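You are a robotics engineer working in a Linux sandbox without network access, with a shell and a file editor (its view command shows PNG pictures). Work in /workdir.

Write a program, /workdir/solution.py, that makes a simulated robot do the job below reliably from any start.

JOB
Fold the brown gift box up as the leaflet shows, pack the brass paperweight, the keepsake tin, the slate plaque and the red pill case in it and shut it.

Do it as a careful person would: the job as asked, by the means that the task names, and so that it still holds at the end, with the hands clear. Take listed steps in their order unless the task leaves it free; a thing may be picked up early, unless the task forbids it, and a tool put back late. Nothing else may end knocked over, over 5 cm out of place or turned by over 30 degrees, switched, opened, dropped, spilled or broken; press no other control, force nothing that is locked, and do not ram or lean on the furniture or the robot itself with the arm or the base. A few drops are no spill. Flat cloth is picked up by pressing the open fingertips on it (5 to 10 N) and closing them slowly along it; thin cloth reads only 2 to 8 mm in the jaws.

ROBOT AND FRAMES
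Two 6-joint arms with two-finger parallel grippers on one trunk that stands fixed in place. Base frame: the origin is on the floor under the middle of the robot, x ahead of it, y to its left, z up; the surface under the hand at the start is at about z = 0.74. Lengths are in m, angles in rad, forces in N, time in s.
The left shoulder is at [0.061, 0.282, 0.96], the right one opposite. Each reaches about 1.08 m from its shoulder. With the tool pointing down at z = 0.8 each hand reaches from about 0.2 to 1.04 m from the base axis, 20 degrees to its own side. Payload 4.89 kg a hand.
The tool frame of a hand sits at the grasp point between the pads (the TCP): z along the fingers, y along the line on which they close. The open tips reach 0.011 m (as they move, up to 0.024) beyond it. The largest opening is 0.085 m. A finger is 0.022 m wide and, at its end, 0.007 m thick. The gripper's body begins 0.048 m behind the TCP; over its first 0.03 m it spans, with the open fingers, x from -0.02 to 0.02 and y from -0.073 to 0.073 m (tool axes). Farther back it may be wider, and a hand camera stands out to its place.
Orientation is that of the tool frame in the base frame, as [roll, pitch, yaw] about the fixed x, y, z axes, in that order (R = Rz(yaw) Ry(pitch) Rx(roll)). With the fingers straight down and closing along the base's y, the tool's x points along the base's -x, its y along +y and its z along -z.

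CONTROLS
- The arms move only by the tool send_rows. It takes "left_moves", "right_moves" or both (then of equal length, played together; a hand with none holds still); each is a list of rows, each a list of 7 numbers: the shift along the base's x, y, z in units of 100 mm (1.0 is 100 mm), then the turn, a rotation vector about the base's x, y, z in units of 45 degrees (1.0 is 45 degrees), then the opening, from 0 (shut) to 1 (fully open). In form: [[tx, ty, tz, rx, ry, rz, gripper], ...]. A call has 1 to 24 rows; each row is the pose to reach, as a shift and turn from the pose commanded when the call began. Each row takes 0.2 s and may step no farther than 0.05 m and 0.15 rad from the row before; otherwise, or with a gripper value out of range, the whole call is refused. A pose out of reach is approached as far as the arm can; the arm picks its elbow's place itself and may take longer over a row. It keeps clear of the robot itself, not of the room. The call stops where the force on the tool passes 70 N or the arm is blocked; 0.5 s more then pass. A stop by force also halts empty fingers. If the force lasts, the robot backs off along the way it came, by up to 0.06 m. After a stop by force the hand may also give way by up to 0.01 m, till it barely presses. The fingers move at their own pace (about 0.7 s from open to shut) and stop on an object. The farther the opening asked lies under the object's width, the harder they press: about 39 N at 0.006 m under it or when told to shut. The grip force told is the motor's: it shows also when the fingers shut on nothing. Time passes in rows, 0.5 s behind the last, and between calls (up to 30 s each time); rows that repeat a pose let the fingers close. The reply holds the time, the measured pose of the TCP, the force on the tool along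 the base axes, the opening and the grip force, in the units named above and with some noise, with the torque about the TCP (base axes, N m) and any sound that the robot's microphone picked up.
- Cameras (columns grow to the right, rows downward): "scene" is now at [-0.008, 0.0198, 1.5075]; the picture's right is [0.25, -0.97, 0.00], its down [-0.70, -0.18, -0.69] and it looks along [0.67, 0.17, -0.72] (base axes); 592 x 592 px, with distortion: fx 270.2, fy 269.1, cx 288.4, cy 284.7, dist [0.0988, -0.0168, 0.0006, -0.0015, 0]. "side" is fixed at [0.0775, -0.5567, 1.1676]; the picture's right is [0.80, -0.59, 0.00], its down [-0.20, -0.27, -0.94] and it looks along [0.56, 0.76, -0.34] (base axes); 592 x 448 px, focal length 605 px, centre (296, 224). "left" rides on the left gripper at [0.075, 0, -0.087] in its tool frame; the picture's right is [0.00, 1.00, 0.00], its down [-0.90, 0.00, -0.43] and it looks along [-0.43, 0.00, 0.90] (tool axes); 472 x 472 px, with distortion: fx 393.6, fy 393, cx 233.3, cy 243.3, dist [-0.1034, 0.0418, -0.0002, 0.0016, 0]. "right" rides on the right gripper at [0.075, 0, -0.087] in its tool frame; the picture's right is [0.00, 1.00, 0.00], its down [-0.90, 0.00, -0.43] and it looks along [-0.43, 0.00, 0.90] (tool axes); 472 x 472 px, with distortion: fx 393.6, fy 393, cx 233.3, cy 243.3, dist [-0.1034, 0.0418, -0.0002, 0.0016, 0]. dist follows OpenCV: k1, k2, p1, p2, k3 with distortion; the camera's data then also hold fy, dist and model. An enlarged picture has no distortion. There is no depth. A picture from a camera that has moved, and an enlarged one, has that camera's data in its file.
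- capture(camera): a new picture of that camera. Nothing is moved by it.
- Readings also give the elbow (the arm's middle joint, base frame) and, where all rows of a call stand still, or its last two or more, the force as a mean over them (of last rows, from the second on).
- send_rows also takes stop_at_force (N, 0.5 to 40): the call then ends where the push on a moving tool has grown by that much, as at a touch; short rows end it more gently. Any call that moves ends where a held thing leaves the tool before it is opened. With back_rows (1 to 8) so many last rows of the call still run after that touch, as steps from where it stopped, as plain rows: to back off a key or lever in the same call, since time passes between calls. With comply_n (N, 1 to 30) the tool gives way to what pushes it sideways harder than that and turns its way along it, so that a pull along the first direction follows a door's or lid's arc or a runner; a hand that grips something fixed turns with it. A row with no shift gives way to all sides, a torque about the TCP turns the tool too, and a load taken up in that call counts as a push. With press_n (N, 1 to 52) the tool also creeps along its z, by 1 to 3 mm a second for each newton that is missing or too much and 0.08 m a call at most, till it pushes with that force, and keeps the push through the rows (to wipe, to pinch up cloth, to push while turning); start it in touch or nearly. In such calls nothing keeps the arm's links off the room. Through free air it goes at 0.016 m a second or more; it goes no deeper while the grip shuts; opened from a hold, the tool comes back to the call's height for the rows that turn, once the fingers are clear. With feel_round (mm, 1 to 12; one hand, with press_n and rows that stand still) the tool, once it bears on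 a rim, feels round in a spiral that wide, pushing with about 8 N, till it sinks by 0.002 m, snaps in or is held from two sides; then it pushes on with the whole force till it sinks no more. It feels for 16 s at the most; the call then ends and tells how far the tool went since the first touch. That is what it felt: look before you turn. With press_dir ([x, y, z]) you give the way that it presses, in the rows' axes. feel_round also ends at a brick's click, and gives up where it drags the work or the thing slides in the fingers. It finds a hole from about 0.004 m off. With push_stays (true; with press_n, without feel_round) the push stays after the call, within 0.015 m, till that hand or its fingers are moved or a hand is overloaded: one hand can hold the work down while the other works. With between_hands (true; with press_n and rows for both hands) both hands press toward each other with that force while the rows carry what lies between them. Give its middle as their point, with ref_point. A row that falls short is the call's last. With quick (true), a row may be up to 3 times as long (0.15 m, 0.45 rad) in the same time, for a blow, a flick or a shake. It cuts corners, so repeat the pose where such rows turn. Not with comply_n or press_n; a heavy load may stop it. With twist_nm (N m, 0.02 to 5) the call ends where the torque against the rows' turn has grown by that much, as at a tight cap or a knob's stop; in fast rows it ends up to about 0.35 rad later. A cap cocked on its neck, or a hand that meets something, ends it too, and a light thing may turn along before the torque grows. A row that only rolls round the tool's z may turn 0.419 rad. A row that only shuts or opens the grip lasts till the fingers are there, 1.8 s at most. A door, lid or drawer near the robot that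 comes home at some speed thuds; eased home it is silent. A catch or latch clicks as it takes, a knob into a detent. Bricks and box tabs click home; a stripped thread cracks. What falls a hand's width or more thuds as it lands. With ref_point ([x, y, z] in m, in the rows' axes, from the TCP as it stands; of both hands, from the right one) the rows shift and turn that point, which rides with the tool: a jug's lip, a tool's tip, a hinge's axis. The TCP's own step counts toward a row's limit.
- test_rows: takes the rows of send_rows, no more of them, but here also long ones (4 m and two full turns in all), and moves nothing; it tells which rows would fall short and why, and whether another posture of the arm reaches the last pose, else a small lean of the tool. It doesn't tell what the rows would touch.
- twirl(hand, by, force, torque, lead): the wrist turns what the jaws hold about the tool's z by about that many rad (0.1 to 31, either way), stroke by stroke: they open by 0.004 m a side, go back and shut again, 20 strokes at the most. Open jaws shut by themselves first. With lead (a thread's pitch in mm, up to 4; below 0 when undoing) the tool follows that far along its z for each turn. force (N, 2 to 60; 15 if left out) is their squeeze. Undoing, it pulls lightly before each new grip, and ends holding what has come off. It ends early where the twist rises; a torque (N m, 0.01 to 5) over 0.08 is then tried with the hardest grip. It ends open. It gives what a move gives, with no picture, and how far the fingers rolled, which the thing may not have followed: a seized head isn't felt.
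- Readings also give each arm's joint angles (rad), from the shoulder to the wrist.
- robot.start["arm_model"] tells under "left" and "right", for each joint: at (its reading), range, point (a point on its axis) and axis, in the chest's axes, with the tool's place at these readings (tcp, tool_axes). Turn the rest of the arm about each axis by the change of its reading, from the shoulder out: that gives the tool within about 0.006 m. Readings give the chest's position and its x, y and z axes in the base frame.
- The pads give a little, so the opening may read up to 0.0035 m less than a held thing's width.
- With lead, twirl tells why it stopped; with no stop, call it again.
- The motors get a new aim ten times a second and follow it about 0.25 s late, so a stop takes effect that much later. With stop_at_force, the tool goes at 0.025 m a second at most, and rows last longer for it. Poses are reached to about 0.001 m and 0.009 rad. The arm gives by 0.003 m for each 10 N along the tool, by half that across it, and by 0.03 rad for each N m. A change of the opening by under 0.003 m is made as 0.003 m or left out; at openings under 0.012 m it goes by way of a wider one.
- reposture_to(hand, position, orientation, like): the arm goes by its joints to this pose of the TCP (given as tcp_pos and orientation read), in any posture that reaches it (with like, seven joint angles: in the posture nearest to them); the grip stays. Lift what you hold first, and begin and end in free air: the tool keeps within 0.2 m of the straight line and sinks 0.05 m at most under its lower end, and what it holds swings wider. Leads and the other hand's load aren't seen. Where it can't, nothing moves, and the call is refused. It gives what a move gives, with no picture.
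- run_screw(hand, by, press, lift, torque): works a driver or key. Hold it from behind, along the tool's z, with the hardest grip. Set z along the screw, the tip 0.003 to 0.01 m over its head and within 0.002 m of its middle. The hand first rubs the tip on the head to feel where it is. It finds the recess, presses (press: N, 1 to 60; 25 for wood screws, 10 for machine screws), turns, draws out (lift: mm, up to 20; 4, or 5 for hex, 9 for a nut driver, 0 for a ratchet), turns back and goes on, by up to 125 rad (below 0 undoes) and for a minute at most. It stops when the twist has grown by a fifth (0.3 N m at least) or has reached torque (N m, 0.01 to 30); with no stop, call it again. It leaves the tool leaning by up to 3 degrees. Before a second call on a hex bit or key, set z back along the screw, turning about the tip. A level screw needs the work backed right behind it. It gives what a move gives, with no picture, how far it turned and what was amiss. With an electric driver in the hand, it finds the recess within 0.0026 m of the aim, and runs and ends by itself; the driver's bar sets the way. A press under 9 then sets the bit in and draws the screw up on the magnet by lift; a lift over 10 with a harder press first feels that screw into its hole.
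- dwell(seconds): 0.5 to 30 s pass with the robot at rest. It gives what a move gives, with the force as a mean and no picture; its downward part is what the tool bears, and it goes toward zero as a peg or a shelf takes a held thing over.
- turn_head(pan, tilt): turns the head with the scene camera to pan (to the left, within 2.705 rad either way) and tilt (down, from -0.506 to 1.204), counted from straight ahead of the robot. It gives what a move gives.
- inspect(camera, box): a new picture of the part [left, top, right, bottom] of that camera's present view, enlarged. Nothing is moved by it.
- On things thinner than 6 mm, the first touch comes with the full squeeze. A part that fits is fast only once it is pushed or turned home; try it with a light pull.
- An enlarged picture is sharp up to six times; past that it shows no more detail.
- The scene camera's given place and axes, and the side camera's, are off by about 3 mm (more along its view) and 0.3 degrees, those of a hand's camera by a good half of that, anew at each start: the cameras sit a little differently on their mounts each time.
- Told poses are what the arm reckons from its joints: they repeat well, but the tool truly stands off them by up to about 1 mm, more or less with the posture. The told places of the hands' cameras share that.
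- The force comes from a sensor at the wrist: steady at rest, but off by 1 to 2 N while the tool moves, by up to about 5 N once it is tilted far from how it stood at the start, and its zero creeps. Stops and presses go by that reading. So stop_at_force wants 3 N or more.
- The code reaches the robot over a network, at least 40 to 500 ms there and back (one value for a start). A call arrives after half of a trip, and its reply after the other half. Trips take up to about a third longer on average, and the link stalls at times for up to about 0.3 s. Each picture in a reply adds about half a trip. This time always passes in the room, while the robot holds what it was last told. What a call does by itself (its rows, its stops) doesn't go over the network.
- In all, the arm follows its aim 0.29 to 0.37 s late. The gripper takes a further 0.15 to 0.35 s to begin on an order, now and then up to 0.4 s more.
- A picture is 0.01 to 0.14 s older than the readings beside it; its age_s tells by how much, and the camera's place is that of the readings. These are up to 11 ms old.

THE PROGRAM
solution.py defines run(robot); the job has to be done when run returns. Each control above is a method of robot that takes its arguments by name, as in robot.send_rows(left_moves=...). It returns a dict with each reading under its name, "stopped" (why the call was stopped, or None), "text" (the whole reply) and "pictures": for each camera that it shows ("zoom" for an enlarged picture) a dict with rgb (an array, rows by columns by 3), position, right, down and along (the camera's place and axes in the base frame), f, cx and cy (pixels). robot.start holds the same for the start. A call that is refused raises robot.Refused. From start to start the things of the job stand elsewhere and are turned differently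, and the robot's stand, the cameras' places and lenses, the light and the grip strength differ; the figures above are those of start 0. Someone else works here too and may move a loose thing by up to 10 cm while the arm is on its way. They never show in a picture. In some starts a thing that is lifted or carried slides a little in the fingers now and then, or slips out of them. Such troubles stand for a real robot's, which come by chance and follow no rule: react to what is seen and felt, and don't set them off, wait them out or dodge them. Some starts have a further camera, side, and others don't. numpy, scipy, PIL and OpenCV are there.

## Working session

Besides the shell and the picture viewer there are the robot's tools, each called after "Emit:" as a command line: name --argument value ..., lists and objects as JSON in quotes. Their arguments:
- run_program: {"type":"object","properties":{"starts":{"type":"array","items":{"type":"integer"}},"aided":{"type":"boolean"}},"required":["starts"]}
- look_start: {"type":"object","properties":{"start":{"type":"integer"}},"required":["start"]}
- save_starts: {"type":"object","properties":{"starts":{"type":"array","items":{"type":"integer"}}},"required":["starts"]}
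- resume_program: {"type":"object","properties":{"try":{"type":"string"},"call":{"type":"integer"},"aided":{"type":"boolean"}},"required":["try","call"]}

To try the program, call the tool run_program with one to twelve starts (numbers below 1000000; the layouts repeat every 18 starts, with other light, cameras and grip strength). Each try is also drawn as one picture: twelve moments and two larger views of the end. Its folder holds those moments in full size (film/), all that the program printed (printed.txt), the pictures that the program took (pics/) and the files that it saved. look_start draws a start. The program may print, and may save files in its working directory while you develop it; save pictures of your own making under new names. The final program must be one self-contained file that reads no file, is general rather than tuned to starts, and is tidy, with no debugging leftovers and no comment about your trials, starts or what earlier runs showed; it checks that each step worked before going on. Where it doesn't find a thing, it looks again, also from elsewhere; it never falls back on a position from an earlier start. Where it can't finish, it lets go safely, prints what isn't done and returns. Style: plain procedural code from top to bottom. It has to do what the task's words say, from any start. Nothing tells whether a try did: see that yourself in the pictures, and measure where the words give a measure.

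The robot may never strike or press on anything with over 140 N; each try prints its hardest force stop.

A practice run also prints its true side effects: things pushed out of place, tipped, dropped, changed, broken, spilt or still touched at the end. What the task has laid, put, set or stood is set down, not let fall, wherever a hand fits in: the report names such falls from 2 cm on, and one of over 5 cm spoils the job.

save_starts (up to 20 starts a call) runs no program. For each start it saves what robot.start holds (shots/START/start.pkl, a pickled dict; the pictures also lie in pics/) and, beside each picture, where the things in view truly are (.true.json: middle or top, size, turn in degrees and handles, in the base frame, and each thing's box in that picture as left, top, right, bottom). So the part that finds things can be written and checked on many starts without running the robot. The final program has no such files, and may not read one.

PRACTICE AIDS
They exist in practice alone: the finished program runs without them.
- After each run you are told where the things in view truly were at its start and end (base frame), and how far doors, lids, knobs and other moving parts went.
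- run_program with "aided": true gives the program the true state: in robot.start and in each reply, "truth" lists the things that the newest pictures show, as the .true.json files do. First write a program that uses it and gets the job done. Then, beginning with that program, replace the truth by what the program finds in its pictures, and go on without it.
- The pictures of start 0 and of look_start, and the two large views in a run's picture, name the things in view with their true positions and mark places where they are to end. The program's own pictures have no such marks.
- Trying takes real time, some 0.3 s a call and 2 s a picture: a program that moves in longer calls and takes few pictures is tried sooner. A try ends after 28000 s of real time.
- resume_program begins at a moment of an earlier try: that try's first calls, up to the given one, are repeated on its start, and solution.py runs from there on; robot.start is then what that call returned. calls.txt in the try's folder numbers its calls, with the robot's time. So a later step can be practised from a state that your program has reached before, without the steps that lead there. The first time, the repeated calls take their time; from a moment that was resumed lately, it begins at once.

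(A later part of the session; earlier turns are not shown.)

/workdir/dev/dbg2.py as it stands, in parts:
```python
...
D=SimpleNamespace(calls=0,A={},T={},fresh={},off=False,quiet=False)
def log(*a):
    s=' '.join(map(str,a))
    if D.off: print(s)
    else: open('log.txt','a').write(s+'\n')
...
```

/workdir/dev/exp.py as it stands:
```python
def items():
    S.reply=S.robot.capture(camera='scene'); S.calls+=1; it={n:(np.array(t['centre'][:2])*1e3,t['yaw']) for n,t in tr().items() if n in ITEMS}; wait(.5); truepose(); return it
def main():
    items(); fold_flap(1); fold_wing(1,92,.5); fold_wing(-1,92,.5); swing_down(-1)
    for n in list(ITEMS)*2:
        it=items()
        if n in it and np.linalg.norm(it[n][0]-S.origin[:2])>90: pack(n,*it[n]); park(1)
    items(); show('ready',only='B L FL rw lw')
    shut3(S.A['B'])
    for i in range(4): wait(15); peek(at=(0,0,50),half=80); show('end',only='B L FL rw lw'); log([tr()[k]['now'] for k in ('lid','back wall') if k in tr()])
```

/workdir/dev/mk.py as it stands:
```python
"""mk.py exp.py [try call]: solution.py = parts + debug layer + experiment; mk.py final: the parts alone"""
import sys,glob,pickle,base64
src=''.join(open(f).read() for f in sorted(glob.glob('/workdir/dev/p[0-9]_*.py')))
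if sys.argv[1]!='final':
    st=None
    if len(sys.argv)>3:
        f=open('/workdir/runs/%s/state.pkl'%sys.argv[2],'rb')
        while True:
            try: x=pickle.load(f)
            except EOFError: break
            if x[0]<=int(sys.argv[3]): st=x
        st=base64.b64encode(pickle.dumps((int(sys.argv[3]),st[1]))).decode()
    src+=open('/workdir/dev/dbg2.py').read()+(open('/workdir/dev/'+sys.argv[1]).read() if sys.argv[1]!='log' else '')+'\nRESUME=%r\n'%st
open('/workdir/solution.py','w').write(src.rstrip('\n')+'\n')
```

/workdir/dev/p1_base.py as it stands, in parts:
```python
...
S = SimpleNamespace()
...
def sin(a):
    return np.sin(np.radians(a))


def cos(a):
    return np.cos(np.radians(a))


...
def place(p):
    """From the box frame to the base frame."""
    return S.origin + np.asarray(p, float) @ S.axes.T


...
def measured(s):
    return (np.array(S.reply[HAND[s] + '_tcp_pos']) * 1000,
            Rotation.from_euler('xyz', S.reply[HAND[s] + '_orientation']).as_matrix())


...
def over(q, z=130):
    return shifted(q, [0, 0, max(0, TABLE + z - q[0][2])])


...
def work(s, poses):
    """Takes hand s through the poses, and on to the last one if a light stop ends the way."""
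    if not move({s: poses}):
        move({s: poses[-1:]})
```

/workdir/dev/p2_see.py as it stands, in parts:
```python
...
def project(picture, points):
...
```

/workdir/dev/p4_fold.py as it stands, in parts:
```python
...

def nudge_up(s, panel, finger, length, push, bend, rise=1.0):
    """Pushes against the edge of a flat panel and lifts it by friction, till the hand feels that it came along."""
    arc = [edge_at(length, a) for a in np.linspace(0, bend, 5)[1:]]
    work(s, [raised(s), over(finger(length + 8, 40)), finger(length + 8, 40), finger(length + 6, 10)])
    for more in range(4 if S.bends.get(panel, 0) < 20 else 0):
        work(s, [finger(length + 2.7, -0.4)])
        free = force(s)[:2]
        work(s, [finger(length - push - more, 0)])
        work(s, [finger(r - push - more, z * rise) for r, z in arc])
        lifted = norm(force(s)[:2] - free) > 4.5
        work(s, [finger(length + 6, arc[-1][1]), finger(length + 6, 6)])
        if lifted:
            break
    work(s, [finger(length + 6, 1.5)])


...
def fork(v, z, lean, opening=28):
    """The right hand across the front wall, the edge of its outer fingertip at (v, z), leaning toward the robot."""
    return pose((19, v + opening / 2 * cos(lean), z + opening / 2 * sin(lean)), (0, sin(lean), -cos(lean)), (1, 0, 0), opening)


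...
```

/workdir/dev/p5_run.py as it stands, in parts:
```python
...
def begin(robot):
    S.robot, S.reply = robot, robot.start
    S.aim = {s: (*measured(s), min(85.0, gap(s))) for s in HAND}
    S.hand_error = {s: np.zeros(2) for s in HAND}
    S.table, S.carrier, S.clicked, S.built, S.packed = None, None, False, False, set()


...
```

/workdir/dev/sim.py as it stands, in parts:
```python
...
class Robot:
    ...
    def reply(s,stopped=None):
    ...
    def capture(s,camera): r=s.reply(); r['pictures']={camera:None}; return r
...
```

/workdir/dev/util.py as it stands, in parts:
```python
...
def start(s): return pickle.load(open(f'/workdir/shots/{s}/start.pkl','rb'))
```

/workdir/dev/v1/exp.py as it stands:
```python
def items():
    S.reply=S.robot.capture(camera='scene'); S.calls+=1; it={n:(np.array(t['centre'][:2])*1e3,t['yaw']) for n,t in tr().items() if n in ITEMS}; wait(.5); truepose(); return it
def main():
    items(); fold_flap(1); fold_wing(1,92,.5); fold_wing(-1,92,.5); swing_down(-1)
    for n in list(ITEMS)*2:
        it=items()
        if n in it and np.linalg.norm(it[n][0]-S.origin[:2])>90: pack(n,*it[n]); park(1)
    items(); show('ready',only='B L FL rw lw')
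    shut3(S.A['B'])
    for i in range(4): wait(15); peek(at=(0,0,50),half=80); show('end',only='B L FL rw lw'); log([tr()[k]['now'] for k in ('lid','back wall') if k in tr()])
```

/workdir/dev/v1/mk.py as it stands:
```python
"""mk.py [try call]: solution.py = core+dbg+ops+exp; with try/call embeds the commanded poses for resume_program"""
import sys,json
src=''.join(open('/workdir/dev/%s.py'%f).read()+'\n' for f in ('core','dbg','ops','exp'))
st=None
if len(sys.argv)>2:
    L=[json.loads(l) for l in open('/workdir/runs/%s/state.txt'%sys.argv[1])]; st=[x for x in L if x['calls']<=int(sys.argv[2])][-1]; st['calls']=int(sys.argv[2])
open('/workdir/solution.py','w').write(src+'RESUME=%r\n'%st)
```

View /tmp/a.png

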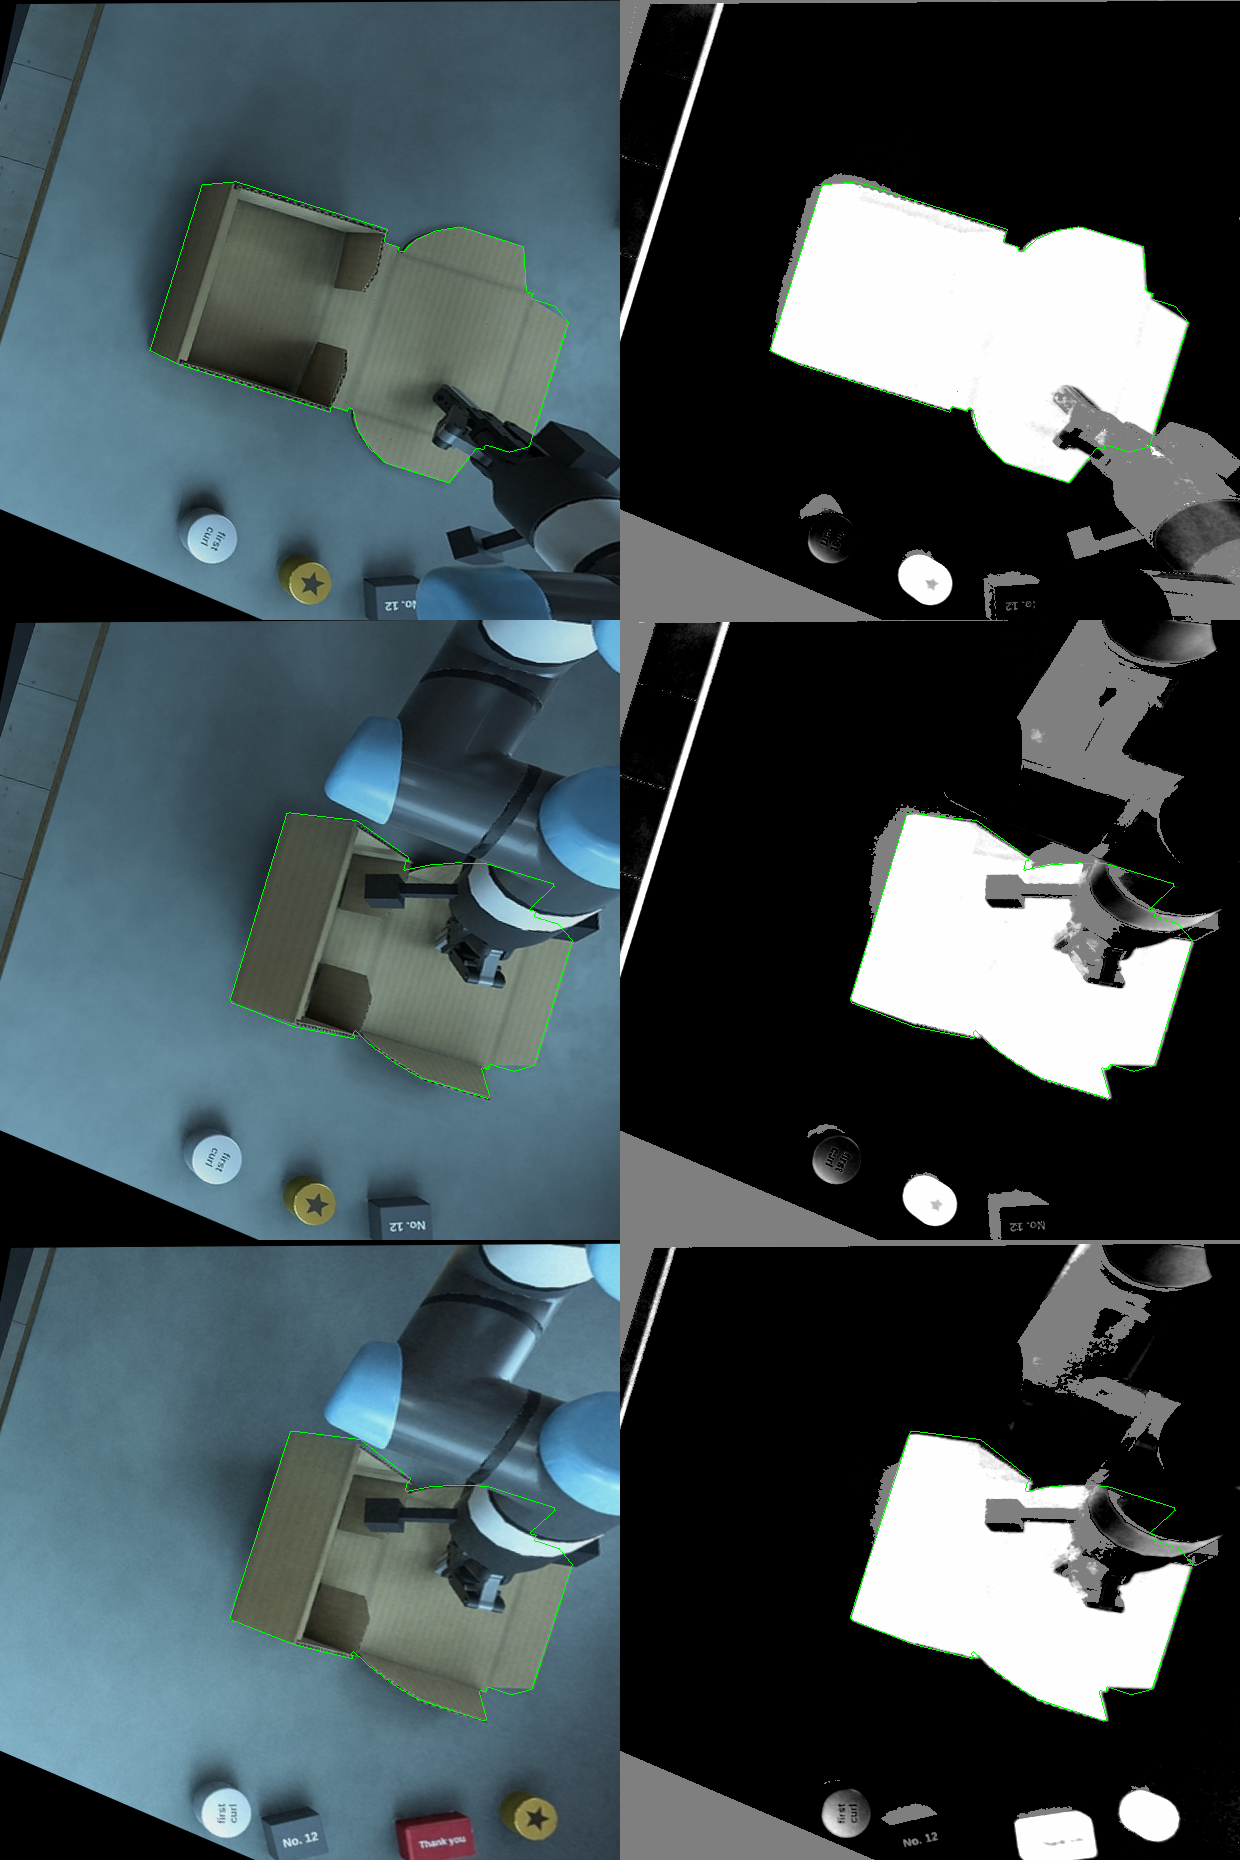

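```bash
cd /workdir/runs; for s in 9 13 38 11 16 17 19; do echo "--- $s"; grep -E "^==|nudge_up:(5|7|8)|FAILED|EXC|!!" 039_start$s/log.txt | grep -vE "find_blank|make_room|lay_str|calibr" | awk '/^==/{printf "\n%s%s ", $2,$3; next} {sub(/^#[0-9]+ t[0-9]+ /,""); printf "| %s", $0}' | sed 's/nudge_up//g' | cut -c1-420 | grep -vE "^fold_ears\([-0-9,]*\) $"; done
```

```text
--- 9
| set_down:5 !!stopped in row 1 (right hand): the force on the tool changed by as much as was asked; the  | set_down:5 !!stopped in row 1 (right hand): the force on the tool changed by as much as was asked; the  | set_down:5 !!stopped in row 1 (right hand): the force on the tool changed by as much as was asked; the  
fold_side(1,) | :5 L-0,1,31 | :7 @503,71,-90 L-5,1,31 R18,-1,1 | :8 RS=6 L-5,0,31 | :5 L-5,1,30 | :7 L-6,1,30 R19,-1,1 | :8 RS=44 L-6,1,31 R7,-1,-0 
fold_side(-1,) | :5 R3,0,32 | :7 @502,69,-90 L-20,1,0 R7,-1,31 | :8 R7,-1,31 | :5 R6,-1,30 | :7 L-21,1,0 R8,-1,31 | :8 R8,-1,30 | :5 R7,-1,30 | :7 @502,68,-90 L-22,1,1 R11,-1,31 | :8 LS=5 R10,-1,31 | :5 R9,-1,31 | :7 L-23,2,2 R10,-1,31 | :8 LS=44 L-9,1,3 R10,-1,31 
curl_front#152 | :5 L0,1,30 | :7 @503,70,-89 L-0,5,30 R2,-17,4 | :8 T=13 I=28 L-0,9,28 R6,-20,12 
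lift_front#165 
lock_front#174 |   FAILED
crease_back#202 
fold_wing(-1,) | :5 R-1,1,32 | :7 L-19,0,-0 R2,1,32 | :8 R2,1,31 | :5 R2,1,32 | :7 @471,59,-91 L-21,-2,1 R4,1,32 | :8 R3,1,31 | :5 R3,1,31 | :7 L-23,-0,0 R5,1,32 | :8 R5,1,31 | :5 R5,1,32 | :7 L-24,-0,0 R7,0,32 | :8 lw=3 R6,1,31 |   FAILED| :5 R6,0,32 | :7 L-20,-0,1 R6,0,31 | :8 lw=46 L-9,-1,3 R6,0,31 
fold_wing(1,) | :5 L-1,3,30 | :7 L-3,3,30 R20,-3,4 | :8 rw=41 L-4,3,30 R16,-2,8 
fold_flap#271 | :5 L-3,3,30 R2,1,6 | :7 L-3,3,31 R1,3,6 | :8 L-3,3,30 | :5 L-3,3,30 R3,2,4 | :7 L-3,2,30 R0,3,5 | :8 L-3,3,30 | :5 L-3,3,30 R2,2,6 | :7 L-3,3,30 R1,3,5 | :8 L-3,2,30 | :5 L-3,3,30 R-0,2,5 | :7 L-3,3,30 R0,3,5 | :8 L-3,3,30 |   FAILED| :5 L-1,-1,30 R1,0,5 | :7 L-1,-1,31 R1,2,5 | :8 L-1,-2,31 | :5 L-1,-2,31 R1,3,6 | :7 L-1,-1,31 R0,3,6 | :8 L-1,-2,31 | :5 L-1,-1,30 R0,2,6 | :7 L-1,-1,30 R0,3,6 | :8 L-1,
--- 13
| set_down:5 !!stopped in row 1 (right hand): the force on the tool changed by as much as was asked; the  | set_down:5 !!stopped in row 1 (right hand): the force on the tool changed by as much as was asked; the  | carry:4 g85/56 !!stopped in row 9 (right hand): the held thing left the tool; the commanded pose is now the | set_down:5 !!stopped in row 1 (right hand): the force on the tool changed by as much as was aske
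fold_side(1,) | :5 L-0,-1,32 | :7 @517,71,-90 L-6,-3,32 R19,-1,2 | :8 RS=37 L-6,-3,31 R13,-2,5 
fold_side(-1,) | :5 R3,3,31 | :7 @516,69,-90 L-22,1,0 R8,1,32 | :8 LS=2 R7,0,32 | :5 R7,0,32 | :7 L-23,-2,0 R9,1,32 | :8 LS=41 L-13,-1,5 R9,1,32 
curl_front#171 | :5 L1,-1,29 R1,-2,6 | :7 L0,1,29 R-0,-18,8 | :8 T=14 I=24 @518,70,-90 L-0,6,29 R4,-22,11 
lift_front#184 
lock_front#193 |   FAILED
crease_back#225 
fold_wing(-1,) | :5 R-0,2,29 | :7 L-20,-3,0 R3,2,30 | :8 lw=6 R4,2,30 | :5 R2,2,30 | :7 L-22,-1,2 R4,2,30 | :8 lw=48 L-10,-2,3 R3,2,29 
fold_wing(1,) | :5 L0,3,30 | :7 L-1,3,30 R20,-3,2 | :8 rw=7 L-1,3,30 | :5 L0,3,31 | :7 L-1,2,30 R21,-1,2 | :8 rw=48 L-1,3,30 R9,-3,3 
fold_flap#277 | :5 L-1,3,30 R0,-0,4 | :7 L-1,3,30 R-0,1,3 | :8 L-1,2,30 | :5 L-1,3,30 R0,1,3 | :7 L-1,2,30 R0,2,3 | :8 L-1,2,30 | :5 L-1,2,30 R0,1,3 | :7 L-0,2,30 R-0,2,3 | :8 L-1,2,30 | :5 L-1,3,30 R1,1,3 | :7 L-1,2,30 R-1,2,2 | :8 L-1,3,30 |   FAILED| :5 L0,2,30 R0,-0,3 | :7 L0,2,30 R-0,2,3 | :8 L1,2,30 | :5 L0,2,30 R1,-0,4 | :7 L0,2,30 R0,2,3 | :8 L0,3,30 | :5 L-0,2,30 R-0,1,3 | :7 L1,2,30 R-0,2,2 | :8 L0,2,30 | :
--- 38

fold_side(1,) | :5 L-2,-1,32 | :7 @523,76,-90 L-8,-3,33 R19,-0,2 | :8 RS=38 L-8,-3,32 R13,-1,5 
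fold_side(-1,) | :5 R0,-0,32 | :7 L-18,-1,1 R4,-0,32 | :8 LS=6 @523,74,-90 R6,-0,33 | :5 R5,0,31 | :7 L-19,-2,1 R6,1,31 | :8 LS=45 L-6,2,1 R6,1,30 
curl_front#87 | :5 L-1,-0,31 R0,-1,3 | :7 L-1,1,30 R-0,-14,3 | :8 T=15 I=25 @525,76,-89 L-2,6,28 R4,-18,10 
lift_front#100 
lock_front#109 | lock_front:5 F=91 T=5 I=102 RS=82 rf=91 lf=91 @526,75,-90 g0/26 L-2,-5,7 R1,-2,8 !!stopped in row 12 (right hand): the force on the tool passed its limit at 80 N (the readin |   EXC RuntimeError('stopped in row 12 (right hand): the force on the tool passed its limit at 80 N (the readings are from after the stop); the commanded pos
crease_back#140 
fold_wing(-1,) | :5 R-2,2,31 | :7 L-18,-1,2 R-1,2,30 | :8 @471,57,-91 R-0,2,30 | :5 R1,-1,31 | :7 L-21,-1,2 R2,-1,31 | :8 lw=4 R3,-1,30 | :5 R3,-1,30 | :7 L-23,-1,2 R4,-1,30 | :8 lw=46 L-10,-3,5 R4,-0,30 
fold_wing(1,) | :5 L-2,3,29 R2,-1,5 | :7 L-7,2,30 R24,-2,6 | :8 rw=40 L-9,2,30 R17,-1,8 
fold_flap#192 | :5 L-7,2,30 R1,3,8 | :7 L-7,2,30 R0,5,7 | :8 L-7,2,30 | :5 L-7,2,30 R-1,4,7 | :7 L-7,2,30 R-0,5,7 | :8 L-7,2,30 | :5 L-7,2,30 R-0,4,8 | :7 L-7,2,30 R-0,5,7 | :8 L-7,2,30 | :5 L-7,2,30 R0,2,8 | :7 L-7,2,30 R-0,4,7 | :8 L-7,2,30 |   FAILED| :5 L-7,2,30 R-1,3,7 | :7 L-7,2,30 R-0,5,7 | :8 L-6,2,30 | :5 L-6,2,30 R2,4,8 | :7 L-6,2,30 R-0,5,6 | :8 L-6,2,30 | :5 L-6,2,30 R-0,3,7 | :7 L-6,2,30 R0,4,7 | :8 L-6,
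--- 11
| set_down:5 !!stopped in row 1 (right hand): the force on the tool changed by as much as was asked; the  | set_down:5 !!stopped in row 1 (right hand): the force on the tool changed by as much as was asked; the  | set_down:5 !!stopped in row 1 (right hand): the force on the tool changed by as much as was asked; the  | set_down:5 !!stopped in row 1 (right hand): the force on the tool changed by as much as was asked; t
fold_side(1,) | :5 L-1,-1,31 | :7 @512,66,-90 L-7,-1,31 R18,-1,1 | :8 RS=38 L-7,-1,31 R13,0,5 
fold_side(-1,) | :5 R1,0,31 | :7 @512,63,-91 L-20,-1,2 R10,-2,31 | :8 LS=38 L-13,-1,4 R10,-2,31 
curl_front#214 | :5 L-0,1,30 | :7 @514,65,-90 L-2,4,29 R2,-16,3 | :8 T=13 I=28 L-2,7,28 R4,-20,13 
lift_front#227 
lock_front#236 |   FAILED
crease_back#264 
fold_wing(-1,) | :5 R2,2,30 | :7 L-22,-4,4 R5,1,30 | :8 lw=41 L-15,-3,6 R6,1,30 
fold_wing(1,) | :5 L-2,3,30 R2,-2,5 | :7 L-4,3,30 R23,-3,7 | :8 rw=40 L-6,2,30 R17,-3,8 
fold_flap#308 | :5 L-4,2,30 R-0,4,4 | :7 @467,61,-90 L-3,-6,32 R-0,22,0 | :8 FL=44 L-4,-5,31 R3,12,7 
lower_body#323 
pack#328 | set_down:5 !!stopped in row 1 (right hand): the force on the tool changed by as much as was asked; the  | set_down:5 !!stopped in row 1 (right hand): the force on the tool changed by as much as was asked; the  | set_down:5 !!stopped in row 1 (right hand): the force on the tool changed by as much as was asked; the  | set_down:5 !!stopped in row 1 (right hand): the force on the tool changed by as much as was
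shut#378 
--- 16
| set_down:5 !!stopped in row 1 (right hand): the force on the tool changed by as much as was asked; the  | set_down:5 !!stopped in row 1 (right hand): the force on the tool changed by as much as was asked; the  | set_down:5 !!stopped in row 1 (right hand): the force on the tool changed by as much as was asked; the  | set_down:5 !!stopped in row 1 (right hand): the force on the tool changed by as much as was asked; t
fold_side(1,) | :5 L0,2,30 | :7 @517,69,-90 L-8,-1,31 R17,0,2 | :8 RS=5 L-9,-2,31 | :5 L-8,-1,31 | :7 L-9,-1,30 R20,-1,2 | :8 RS=42 L-8,-1,30 R10,-0,3 
fold_side(-1,) | :5 R-1,2,31 | :7 @517,66,-91 L-19,-1,-0 R7,2,33 | :8 LS=4 R6,2,32 | :5 R5,2,32 | :7 L-23,-0,1 R8,2,32 | :8 LS=42 L-9,-1,1 R7,2,32 
curl_front#147 | :5 L-0,1,30 R1,-0,4 | :7 @520,67,-90 L-1,5,29 R3,-18,7 | :8 T=13 I=33 @521,68,-90 L-1,9,29 R1,-11,7 
lift_front#160 
lock_front#169 |   FAILED
crease_back#197 
fold_wing(-1,) | :5 R-0,5,29 | :7 L-20,-1,0 R4,4,29 | :8 lw=42 L-14,-3,5 R4,4,29 
fold_wing(1,) | :5 L-1,3,30 R4,-0,6 | :7 L-5,3,31 R24,-1,7 | :8 rw=38 L-7,3,30 R20,-1,8 
fold_flap#241 | :5 L-7,2,31 | :7 FL=3 @469,60,-90 L-7,-1,32 R1,18,0 | :8 FL=8 L-6,-0,31 | :5 L-6,0,31 | :7 FL=14 L-6,-1,32 R-2,18,3 | :8 FL=50 L-6,-1,31 R1,5,-0 | :5 L-6,-0,31 | :7 FL=27 L-6,-1,31 R0,11,4 | :8 FL=53 L-6,-0,31 R0,4,-2 | :5 L-6,-0,32 | :7 FL=30 L-6,-0,31 R-0,13,5 | :8 FL=55 L-6,-1,31 R-0,3,-1 
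lower_body#268 
pack#273 | set_down:5 !!stopped in row 1 (right hand): the force on the tool changed by as much as was asked; the  | set_down:5 !!stopped in row 1 (right hand): the force on the tool changed by as much as was asked; the  | set_down:5 !!stopped in row 1 (right hand): the force on the tool changed by as much as was asked; the  | set_down:5 !!stopped in row 1 (right hand): the force on the tool changed by as much as was
shut#324 
--- 17
| set_down:5 !!stopped in row 1 (right hand): the force on the tool changed by as much as was asked; the  | set_down:5 !!stopped in row 1 (right hand): the force on the tool changed by as much as was asked; the  
fold_side(1,) | :5 L2,2,31 | :7 @516,75,-90 L-5,1,31 R18,-1,2 | :8 RS=7 L-4,1,31 | :5 L-4,1,31 | :7 L-6,1,31 R20,-1,2 | :8 RS=44 L-5,1,30 R6,-1,1 
fold_side(-1,) | :5 R3,-1,33 | :7 @516,73,-90 L-18,-1,1 R7,0,31 | :8 LS=37 L-13,-1,4 R8,1,31 
curl_front#117 | :5 L2,0,30 R0,-0,3 | :7 @517,74,-90 L1,5,30 R2,-17,7 | :8 T=13 I=27 @519,74,-89 L0,9,28 R5,-20,11 
lift_front#130 
lock_front#139 |   FAILED
crease_back#167 
fold_wing(-1,) | :5 R-0,2,31 | :7 L-20,-0,3 R1,2,31 | :8 lw=43 L-14,-1,7 R1,2,30 
fold_wing(1,) | :5 L-0,6,31 | :7 L-3,5,31 R22,-1,2 | :8 rw=42 L-3,6,30 R14,-3,7 
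fold_flap#211 | :5 L-2,5,31 | :7 FL=4 @469,61,-91 tilt34 L-2,0,32 R-1,19,-1 | :8 FL=45 L-2,0,32 R0,8,4 
lower_body#226 
pack#231 | set_down:5 !!stopped in row 1 (right hand): the force on the tool changed by as much as was asked; the  | set_down:5 !!stopped in row 1 (right hand): the force on the tool changed by as much as was asked; the  | set_down:5 !!stopped in row 1 (right hand): the force on the tool changed by as much as was asked; the  
shut#281 
--- 19
| set_down:5 !!stopped in row 1 (right hand): the force on the tool changed by as much as was asked; the  | set_down:5 !!stopped in row 1 (right hand): the force on the tool changed by as much as was asked; the  
fold_side(1,) | :5 L-2,2,31 | :7 @513,75,-90 L-7,0,31 R19,-1,2 | :8 RS=37 L-7,0,31 R13,-1,5 
fold_side(-1,) | :5 R1,-2,31 | :7 @512,73,-90 L-18,0,1 R6,-2,32 | :8 LS=4 R6,-2,32 | :5 R6,-2,32 | :7 L-19,-1,2 R8,-1,32 | :8 LS=42 L-11,-0,4 R7,-1,31 
curl_front#123 | :5 L-1,0,31 R1,-1,4 | :7 @514,74,-89 L-2,5,30 R2,-20,7 | :8 T=12 I=29 @517,74,-89 L-3,9,29 R6,-22,14 
lift_front#136 
lock_front#145 | lock_front:6 I=106 g0/46 L-1,-1,32 R0,2,3 !!stopped in row 8 (right hand): the held thing left the tool; the commanded pose is now the | lock_front:6 g0/46 L-1,-1,32 R1,1,4 !!stopped in row 1 (right hand): the held thing left the tool; the commanded pose is now the |   FAILED
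crease_back#174 
fold_wing(-1,) | :5 R-1,2,32 | :7 L-20,-1,3 R2,1,32 | :8 lw=40 L-16,-3,7 R4,1,32 
fold_wing(1,) | :5 L-0,2,31 | :7 @470,60,-90 L-5,1,32 R22,0,3 | :8 rw=41 L-6,1,32 R15,-1,7 
fold_flap#218 | :5 L-5,1,32 R0,-1,3 | :7 L-4,-2,32 R-1,19,1 | :8 FL=42 L-5,-2,30 R1,11,4 
lower_body#233 
pack#238 | set_down:5 !!stopped in row 1 (right hand): the force on the tool changed by as much as was asked; the  | set_down:5 !!stopped in row 1 (right hand): the force on the tool changed by as much as was asked; the  | set_down:5 !!stopped in row 1 (right hand): the force on the tool changed by as much as was asked; the  | set_down:5 !!stopped in row 1 (right hand): the force on the tool changed by as much as was
shut#291 
```

```bash
cd /workdir/runs; sed -n '/== lock_front/,/== crease_back/p' 039_start38/log.txt | cut -c1-220; echo; cat 039_start12/log.txt | cut -c1-220 | tail -70
```

```text
== lock_front  #109
  fit#110 521.5,76.3,-89.5 moved [0. 0. 0.] a=0.91 err [-0.9 -1.9] 0.1
#111 t253 lock_front:3 g0/28 L-0,-0,30 R-1,-2,2 
#112 t255 lock_front:4 F=83 T=2 I=77 rf=88 lf=88 g0/28 L-0,0,31 R-1,-6,3 
#113 t258 lock_front:5 F=91 T=5 I=102 RS=82 rf=91 lf=91 @526,75,-90 g0/26 L-2,-5,7 R1,-2,8 !!stopped in row 12 (right hand): the force on the tool passed its limit at 80 N (the readin 
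  EXC RuntimeError('stopped in row 12 (right hand): the force on the tool passed its limit at 80 N (the readings are from after the stop); the commanded pos
#114 t261 let_go:5 F=85 I=100 rf=89 lf=88 L-2,-1,5 R-1,2,2 
#115 t263 let_go:6 F=48 T=1 I=74 rf=83 lf=84 @532,75,-89 
#116 t265 park:5 
#117 t268 take_hold:4 
  fit#118 529.7,77.3,-90.1 moved [ 8.2  1.  -0.6] a=0.75 err [-2.1 -1.9] -0.6
#119 t270 take_hold:7 
#120 t272 press:2 L-1,-1,29 
  fit#121 529.2,77.8,-90.1 moved [-0.5  0.5  0. ] a=0.81 err [-3.  -2.4] -0.6
#122 t275 lock_front:3 g0/28 L-0,-1,32 R-0,-2,2 
#123 t277 lock_front:4 F=84 I=78 rf=88 lf=88 g0/28 L-1,-1,32 R-1,-4,3 
#124 t282 lock_front:5 F=90 T=42 I=116 RS=86 LS=86 g0/31 L-1,0,31 R7,-3,40 
#125 t285 lock_front:6 T=57 I=122 g0/9 L-1,-2,32 R-2,7,-0 
#126 t287 press_tabs:3 
#127 t288 press:2 T=59 @530,74,-91 L2,1,40 
#128 t290 press_tabs:6 T=70 I=108 RS=88 LS=88 L1,1,51 
#129 t294 press_tabs:7 L1,1,51 
#130 t296 press_tabs:8 T=73 L1,1,50 
#131 t297 press_tabs:9 L1,2,50 
#132 t298 press_tabs:6 T=86 I=94 L1,1,51 heard: click, click 
#133 t302 press_tabs:7 L1,1,51 
#134 t303 press_tabs:8 L1,2,50 
#135 t304 press_tabs:9 T=88 L1,2,51 
#136 t305 press_tabs:12 
#137 t307 lock_front:12 @472,56,-90 g0/9 R-1,2,2 
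#138 t310 lock_front:13 g0/85 
#139 t313 park:5 
  fit#140 469.2,57.8,-90.4 moved [-0.8 -2.2 -0.4] a=0.90 err [-1.1 -2.1] -0.4 F=112(None)
== crease_back  #140

  gift#6 paperweight 0.91 [538. -18.] err [ 3.6 -0.7] 0.0 z8
  gift#6 tin 0.96 [ 713. -155.] err [3.3 0.3] -0.0 z9
#7 t14 pick_up:7 g85/82 
  gift#8 case 0.89 [603. -27.] err [0.4 0.3] 1.0 z8
#9 t17 pick_up:16 g85/82 
#10 t18 pick_up:17 g85/82 
#11 t21 pick_up:19 g85/66 
#12 t23 carry:4 g85/66 
#13 t25 set_down:5 !!stopped in row 1 (right hand): the force on the tool changed by as much as was asked; the  
#14 t27 release:1 
#15 t28 release:2 
#16 t32 pick_up:7 g85/58 
  gift#17 paperweight 0.94 [535. -15.] err [0.5 2.1] 0.0 z8
#18 t34 pick_up:16 g85/58 
#19 t36 pick_up:17 g85/58 
#20 t39 pick_up:19 g85/42 
#21 t41 carry:4 g85/42 
#22 t43 set_down:5 !!stopped in row 1 (right hand): the force on the tool changed by as much as was asked; the  
#23 t45 release:1 
#24 t46 release:2 
#25 t50 pick_up:7 g85/66 
  gift#26 plaque 0.61 [818.  14.] err [-0.6  2.2] 0.0 z8
#27 t52 pick_up:16 g85/66 
#28 t54 pick_up:17 g85/66 
#29 t56 pick_up:19 g85/50 
#30 t58 carry:4 g85/50 
#31 t61 set_down:5 !!stopped in row 1 (right hand): the force on the tool changed by as much as was asked; the  
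#32 t63 release:1 
#33 t64 release:2 
#34 t68 stand_back:2 
  gift#35 plaque 0.49 [ 884. -104.] err [2.6 0.7] -2.0 z8
  gift#35 case 0.85 [ 644. -208.] err [2.2 1.4] 3.0 z8
  gift#35 paperweight 0.94 [ 549. -215.] err [ 3.3 -0.9] 0.0 z8
  gift#35 tin 0.96 [ 713. -155.] err [3.3 0.3] -0.0 z9
#36 t74 find_gifts:11 
  gift#37 plaque 0.66 [ 882. -103.] err [1.4 2.1] -2.0 z8
#38 t79 stand_back:2 
#39 t84 pick_up:7 g66/85 left hand out of reach, approached as far as the arm can: row 17 (row 17: joint 3 at its end (1 is at the shoulder); short by 0.023 m and 0.035 rad) 
  EXC RuntimeError('a pose was out of reach')
#40 t86 let_go:5 
#41 t87 let_go:6 
#42 t91 park:5 
#43 t93 stand_back:2 
  gift#44 plaque 0.49 [ 884. -104.] err [2.6 0.7] -2.0 z8
  gift#44 case 0.85 [ 644. -208.] err [2.2 1.4] 3.0 z8
  gift#44 paperweight 0.94 [ 549. -215.] err [ 3.3 -0.9] 0.0 z8
  gift#44 tin 0.96 [ 713. -155.] err [3.3 0.3] -0.0 z9
#45 t99 find_gifts:11 
  gift#46 plaque 0.66 [ 882. -103.] err [1.4 2.1] -2.0 z8
#47 t103 stand_back:2 
#48 t108 pick_up:7 g66/85 left hand out of reach, approached as far as the arm can: row 17 (row 17: joint 3 at its end (1 is at the shoulder); short by 0.023 m and 0.035 rad) 
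  EXC RuntimeError('a pose was out of reach')
#49 t110 let_go:5 
#50 t111 let_go:6 
#51 t116 park:5 
#52 t119 stand_back:2 
  gift#53 plaque 0.48 [ 884. -104.] err [2.6 0.7] -2.0 z8
  gift#53 case 0.85 [ 644. -208.] err [2.2 1.4] 3.0 z8
  gift#53 paperweight 0.94 [ 549. -215.] err [ 3.3 -0.9] 0.0 z8
  gift#53 tin 0.96 [ 713. -155.] err [3.3 0.3] -0.0 z9
#54 t125 find_gifts:11 
  gift#55 plaque 0.65 [ 882. -103.] err [1.4 2.1] -2.0 z8
#56 t130 stand_back:2 
#57 t135 pick_up:7 g66/85 left hand out of reach, approached as far as the arm can: row 17 (row 17: joint 3 at its end (1 is at the shoulder); short by 0.023 m and 0.035 rad) 
  EXC RuntimeError('a pose was out of reach')
#58 t137 let_go:5 
#59 t138 let_go:6 
#60 t142 park:5 
#61 t144 let_go:5 
#62 t145 let_go:6 
```

```bash
cd /workdir/runs; for s in 9 13 11 19; do echo "--- $s"; sed -n '/== lock_front/,/== crease_back/p' 039_start$s/log.txt | cut -c1-150; done
```

```text
--- 9
== lock_front  #174
  fit#175 501.8,70.5,-88.9 moved [-0.5  0.   0.2] a=0.86 err [-0.4 -1.6] -0.1
#176 t380 lock_front:3 g0/28 L0,3,30 
#177 t383 lock_front:4 F=83 T=2 I=81 rf=88 lf=88 g0/28 L0,3,30 R-0,-4,2 
#178 t386 lock_front:5 F=90 T=13 I=111 @501,70,-90 g0/56 L1,-3,31 R-0,19,15 
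#179 t394 lock_front:6 T=6 I=114 RS=84 LS=84 g0/43 L1,-3,31 R-0,10,10 
#180 t396 lock_front:13 F=56 T=0 I=80 rf=85 lf=84 g0/85 L1,-3,31 
#181 t400 park:5 
  fit#182 498.3,71.0,-89.8 moved [-3.5  0.5 -0.8] a=0.93 err [-0.7 -2. ] 0.2 F=49(None)
  FAILED
#183 t403 take_hold:4 F=50 I=74 
  fit#184 498.8,71.0,-89.8 moved [0.5 0.  0. ] a=0.83 err [-0.7 -1.6] -0.1
#185 t406 take_hold:7 
#186 t407 press:2 L-0,1,27 
  fit#187 498.6,70.5,-89.7 moved [-0.2 -0.5  0.1] a=0.86 err [-0.2 -1.8] -0.0
#188 t411 lock_front:3 g0/28 L-0,-0,33 
#189 t413 lock_front:4 F=85 I=79 rf=89 lf=89 g0/28 L-0,0,32 R-0,-3,2 
#190 t416 lock_front:5 F=90 T=26 I=127 RS=87 LS=87 g0/29 L-1,-0,33 R0,4,3 
#191 t420 lock_front:6 T=58 I=121 g0/9 L0,-1,33 R-2,5,1 
#192 t422 press_tabs:3 
#193 t424 press:2 L2,2,39 
#194 t426 press_tabs:6 T=84 I=96 RS=89 LS=89 L2,3,51 heard: click, click 
#195 t430 press_tabs:7 L2,3,50 
#196 t431 press_tabs:8 L1,3,50 R1,-2,0 
#197 t432 press_tabs:9 L2,3,50 
#198 t434 press_tabs:12 
#199 t435 lock_front:12 @472,58,-91 g0/9 
#200 t438 lock_front:13 g0/85 
#201 t440 park:5 
  fit#202 469.2,59.8,-90.8 moved [-0.8 -0.2 -0.8] a=0.88 err [-1.4 -1.8] 0.2 F=136(None)
== crease_back  #202
--- 13
== lock_front  #193
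  fit#194 515.5,69.8,-90.2 moved [ 0.  -0.5  0. ] a=0.84 err [ 0.4 -1.1] -0.3
#195 t429 lock_front:3 g0/28 L0,-2,33 
#196 t432 lock_front:4 F=85 T=2 I=76 rf=88 lf=88 g0/28 L0,-2,31 R0,-3,2 
#197 t435 lock_front:5 F=90 T=13 I=111 @514,70,-91 g0/59 L1,-7,34 R-2,18,9 
#198 t442 lock_front:6 F=85 T=6 I=107 LS=83 g0/50 L2,-6,34 R-0,3,5 
#199 t445 lock_front:13 F=53 T=1 I=84 RS=85 rf=84 lf=84 g0/85 L2,-7,34 
#200 t448 park:5 I=74 
  fit#201 512.3,70.3,-91.0 moved [-3.2  0.5 -0.8] a=0.93 err [ 0.4 -1.4] 0.0 F=49(None)
  FAILED
#202 t451 take_hold:4 F=50 L0,-3,1 
  fit#203 512.5,70.3,-91.0 moved [0.2 0.  0. ] a=0.84 err [ 0.6 -1.1] -0.1
#204 t453 take_hold:7 L1,-3,2 
#205 t455 press:2 L0,-0,28 
  fit#206 512.8,70.3,-91.0 moved [0.2 0.  0. ] a=0.84 err [-0.  -0.8] -0.1
#207 t459 lock_front:3 g0/28 L1,-1,31 
#208 t461 lock_front:4 F=85 I=77 rf=89 lf=89 g0/28 L0,-0,31 
#209 t464 lock_front:5 F=90 T=26 I=126 LS=86 g0/29 L0,-1,31 R-0,4,3 
#210 t468 lock_front:6 T=57 I=122 RS=88 g0/9 L2,-4,32 R-4,-0,0 
#211 t470 press_tabs:3 L0,-2,2 
#212 t472 press:2 T=60 I=120 L2,-0,39 
#213 t474 press_tabs:6 T=70 I=108 L2,-0,53 
#214 t478 press_tabs:7 L2,0,53 
#215 t479 press_tabs:8 T=75 I=105 LS=89 L1,1,51 R-0,-3,2 
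#216 t480 press_tabs:9 L1,3,50 R-0,-4,3 
#217 t483 press_tabs:6 T=87 I=94 L1,1,51 heard: click, click 
#218 t486 press_tabs:7 T=91 I=90 L1,1,51 
#219 t488 press_tabs:8 L1,3,50 R0,-4,1 
#220 t489 press_tabs:9 L2,3,50 R-1,-4,2 
#221 t490 press_tabs:12 L1,-2,1 
#222 t493 lock_front:12 @470,60,-90 g0/9 L1,-2,1 
#223 t495 lock_front:13 g0/85 L1,-2,1 
#224 t498 park:5 
  fit#225 468.8,60.0,-90.0 moved [-1.2  0.   0. ] a=0.87 err [-0.3 -0.9] 0.0 F=104(None)
== crease_back  #225
--- 11
== lock_front  #236
  fit#237 515.1,64.8,-89.5 moved [0.2 0.  0. ] a=0.85 err [-0.   0.9] -0.2
#238 t477 lock_front:3 g0/28 L-0,1,30 R1,-2,2 
#239 t480 lock_front:4 F=87 T=2 I=75 rf=89 lf=89 g0/28 L-1,2,29 R1,-5,3 
#240 t483 lock_front:5 F=90 T=12 I=111 @512,64,-90 g0/64 L-1,-4,33 R-2,13,8 
#241 t490 lock_front:6 T=47 I=123 RS=87 LS=87 g0/38 L-0,-5,33 R-0,13,12 
#242 t494 lock_front:13 F=53 T=25 I=73 rf=86 lf=85 @514,64,-89 g0/85 L-0,1,32 
#243 t497 park:5 @512,65,-89 
  fit#244 512.8,64.6,-89.4 moved [-2.2 -0.2  0.1] a=0.95 err [0.1 0.8] -0.4 F=52(None)
  FAILED
#245 t500 take_hold:4 
  fit#246 512.6,64.6,-89.4 moved [-0.2  0.   0. ] a=0.85 err [0.  0.4] 0.0
#247 t502 take_hold:7 
#248 t504 press:2 L-1,1,27 
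  fit#249 512.8,64.3,-89.4 moved [ 0.2 -0.2  0. ] a=0.89 err [0.3 0.6] 0.0
#250 t507 lock_front:3 g0/28 L-1,-1,33 R2,-1,2 
#251 t509 lock_front:4 F=85 LS=84 rf=89 lf=89 g0/28 L-1,-0,32 R1,-3,2 
#252 t513 lock_front:5 F=89 T=40 I=113 g0/29 L-1,-1,33 R-1,3,5 
#253 t516 lock_front:6 T=58 I=121 LS=88 g0/9 L-1,-1,32 R-0,-2,-2 
#254 t518 press_tabs:3 
#255 t520 press:2 L1,2,42 R1,-2,-3 
#256 t522 press_tabs:6 T=93 I=88 RS=90 LS=90 L1,4,51 heard: click, click 
#257 t526 press_tabs:7 T=95 I=85 L0,3,51 
#258 t527 press_tabs:8 L-0,5,50 R0,-3,1 
#259 t528 press_tabs:9 L-0,5,50 R1,-4,1 
#260 t530 press_tabs:12 
#261 t531 lock_front:12 @471,61,-90 g0/9 R0,0,3 
#262 t534 lock_front:13 g0/85 
#263 t536 park:5 
  fit#264 469.8,60.5,-90.0 moved [-0.2  0.5  0. ] a=0.86 err [-0.2 -0.2] 0.0 F=128(None)
== crease_back  #264
--- 19
== lock_front  #145
  fit#146 517.0,74.4,-89.1 moved [0. 0. 0.] a=0.88 err [-0.5  1.8] 0.1
#147 t321 lock_front:3 @515,74,-89 g0/28 L-2,3,32 
#148 t323 lock_front:4 F=88 T=3 I=76 rf=89 lf=89 g0/29 L-1,4,32 R-3,-2,2 
#149 t327 lock_front:5 T=8 I=108 @513,74,-90 g0/52 L-1,-1,32 R-1,3,6 
#150 t329 lock_front:6 I=106 g0/46 L-1,-1,32 R0,2,3 !!stopped in row 8 (right hand): the held thing left the tool; the commanded pose is now the 
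#151 t331 lock_front:6 g0/46 L-1,-1,32 R1,1,4 !!stopped in row 1 (right hand): the held thing left the tool; the commanded pose is now the 
#152 t334 lock_front:13 F=56 T=2 I=78 RS=84 LS=84 rf=86 lf=86 g0/85 L-1,-1,32 
#153 t337 park:5 I=72 
  fit#154 515.3,74.9,-89.6 moved [-1.8  0.5 -0.6] a=0.87 err [-1.2  1.3] -0.6 F=49(None)
  FAILED
#155 t340 take_hold:4 F=50 
  fit#156 515.3,74.4,-89.6 moved [ 0.  -0.5  0. ] a=0.78 err [-0.8  1.5] -0.2
#157 t343 take_hold:7 
#158 t344 press:2 L-2,1,30 
  fit#159 515.5,74.1,-89.5 moved [ 0.2 -0.2  0.1] a=0.79 err [-0.5  1.5] -0.1
#160 t348 lock_front:3 g0/28 L-2,-1,33 
#161 t350 lock_front:4 F=87 I=76 rf=89 lf=89 g0/28 L-2,0,32 R-3,-1,1 
#162 t354 lock_front:5 F=90 T=34 I=117 RS=86 LS=86 g0/30 L-2,0,32 R-3,0,16 
#163 t357 lock_front:6 T=58 I=121 g0/9 L-2,-0,32 R-3,-3,0 
#164 t359 press_tabs:3 RS=88 LS=88 @515,73,-90 
#165 t361 press:2 T=60 I=120 L0,2,41 
#166 t362 press_tabs:6 T=92 I=89 L0,4,51 heard: click, click 
#167 t366 press_tabs:7 T=95 I=85 RS=90 LS=90 L-0,4,50 
#168 t367 press_tabs:8 L0,6,50 R1,-4,1 
#169 t368 press_tabs:9 L1,6,49 R1,-4,1 
#170 t370 press_tabs:12 
#171 t371 lock_front:12 @471,58,-90 g0/9 R-0,1,5 
#172 t374 lock_front:13 T=93 g0/85 
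#173 t376 park:5 
  fit#174 471.5,59.0,-90.1 moved [ 1.5 -1.  -0.1] a=0.88 err [-0.7  1.5] -0.1 F=120(None)
== crease_back  #174
```

```bash
cd /workdir
cat > dev/e20.py <<'E'
def run(robot):
    begin(robot)
    def look():
        p=S.robot.start['pictures']['side'] if 'side' in S.robot.start.get('pictures',{}) else None
        S.robot.inspect(camera='side',box=BOX)
    sp=S.robot.capture(camera='side')['pictures']['side']
    c=project(sp,place((19,-65,60)))
    BOX=[int(c[0]-70),int(c[1]-70),int(c[0]+70),int(c[1]+70)]
    work(1, [over(fork(-168, 40, 45), 150), fork(-168, 40, 45), fork(-148, 25, 45)])
    work(1, [fork(-79.5 - 70 * cos(a), 55 * sin(a) - 10, 45) for a in np.linspace(36, 90, 7)])
    look()
    def lock_a(q):
        work(1,[q]); log('   tcp',S.axes.T@(measured(1)[0]-S.aim[1][0]),'ff',S.reply['right_finger_force'],'tq',S.axes.T@S.reply['right_torque'],[D.fresh[k]['now'] for k in ('front wall','wall top','inner wall')])
    for lean in np.linspace(38, 0, 6):
        lock_a(fork(-79.5, 44, lean))
        if lean in (0,) or abs(lean-22.8)<1: look()
    for z in np.linspace(38, 7, 6):
        lock_a(fork(-79.5, z, 0)); look()
E
python3 dev/mk.py e20.py 039_start9 175
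```

```text
(no output)
```

Emit:
resume_program --try "039_start9" --call 175 --aided true

```text
start 9: the program ran to its end; ended at 401 s after 25 calls; force stops 0; side effects: gift box is still touched; gift box inner is still touched; picture: runs/040_start9/film.png
truly, at the start (base frame, m): brown gift box middle [0.552, 0.216, 0.741], turned 7.0 degrees; brass paperweight middle [0.733, -0.003, 0.748], turned -144.0 degrees; brown gift box inside top [0.552, 0.218, 0.743], turned 7.0 degrees; keepsake tin middle [0.593, -0.099, 0.749], turned 108.0 degrees; slate plaque middle [0.594, -0.221, 0.748], turned 30.0 degrees; red pill case middle [0.759, -0.108, 0.748], turned 26.0 degrees; brown gift box back wall middle [0.54, 0.318, 0.741], turned to -0.0 degrees (shut 90.0, open 0.0); brown gift box right side middle [0.664, 0.229, 0.741], turned to -0.0 degrees (shut 90.0, open 0.0); brown gift box right back ear middle [0.652, 0.33, 0.741], turned to 0.0 degrees (shut 90.0, open 0.0); brown gift box left side middle [0.441, 0.204, 0.741], turned to -0.0 degrees (shut 90.0, open 0.0); brown gift box front wall middle [0.564, 0.115, 0.741], turned to -0.0 degrees (shut 90.0, open 0.0); brown gift box left back ear middle [0.429, 0.305, 0.741], turned to 0.0 degrees (shut 90.0, open 0.0); brown gift box right front ear middle [0.675, 0.128, 0.741], turned to -0.0 degrees (shut 90.0, open 0.0); brown gift box wall top middle [0.567, 0.086, 0.741], turned to -0.0 degrees (shut 90.0, open 0.0); brown gift box lid middle [0.529, 0.414, 0.741], turned to 0.0 degrees (shut 90.0, open 0.0); brown gift box left front ear middle [0.453, 0.102, 0.741], turned to -0.0 degrees (shut 90.0, open 0.0)
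truly, at the end (base frame, m): brown gift box middle [0.503, 0.07, 0.741], turned -89.0 degrees; brass paperweight middle [0.81, -0.133, 0.748], turned -145.0 degrees; brown gift box inside top [0.505, 0.07, 0.743], turned -89.0 degrees; keepsake tin middle [0.517, -0.217, 0.749], turned 108.0 degrees; slate plaque middle [0.594, -0.221, 0.748], turned 30.0 degrees; red pill case middle [0.728, -0.182, 0.748], turned 26.0 degrees; brown gift box inner wall middle [0.44, 0.069, 0.775], turned to 125.3 degrees (shut 90.0, open 0.0); brown gift box front wall middle [0.427, 0.068, 0.767], turned to 90.4 degrees (shut 90.0, open 0.0); brown gift box wall top middle [0.429, 0.069, 0.796], turned to 30.5 degrees (shut 90.0, open 0.0); brown gift box right front ear middle [0.431, 0.01, 0.769], turned to 89.8 degrees (shut 90.0, open 0.0); brown gift box left back ear middle [0.578, 0.131, 0.769], turned to 84.5 degrees (shut 90.0, open 0.0); brown gift box left side middle [0.501, 0.158, 0.767], turned to 86.8 degrees (shut 90.0, open 0.0); brown gift box left front ear middle [0.429, 0.127, 0.769], turned to 89.8 degrees (shut 90.0, open 0.0); brown gift box back wall middle [0.605, 0.072, 0.742], turned to 0.0 degrees (shut 90.0, open 0.0); brown gift box right side middle [0.505, -0.018, 0.767], turned to 86.8 degrees (shut 90.0, open 0.0); brown gift box right back ear middle [0.58, 0.012, 0.769], turned to 85.8 degrees (shut 90.0, open 0.0)
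truly, parts that move: brown gift box back wall turns from 90 (shut) to 0 (open) degrees: -0 at the start, -0 to -0 on the way, 0 at the end; brown gift box right side turns from 90 (shut) to 0 (open) degrees: -0 at the start, -0 to 146.2 on the way, 86.8 at the end; brown gift box right back ear turns from 90 (shut) to 0 (open) degrees: 0 at the start, -27.8 to 146.2 on the way, 85.8 at the end; brown gift box left side turns from 90 (shut) to 0 (open) degrees: -0 at the start, -0 to 144.7 on the way, 86.8 at the end; brown gift box front wall turns from 90 (shut) to 0 (open) degrees: -0 at the start, -0 to 90.4 on the way, 90.4 at the end; brown gift box left back ear turns from 90 (shut) to 0 (open) degrees: 0 at the start, -23.7 to 144.3 on the way, 84.5 at the end; brown gift box right front ear turns from 90 (shut) to 0 (open) degrees: -0 at the start, -27.9 to 144.5 on the way, 89.8 at the end; brown gift box wall top turns from 90 (shut) to 0 (open) degrees: -0 at the start, -1.4 to 32.3 on the way, 30.5 at the end
```

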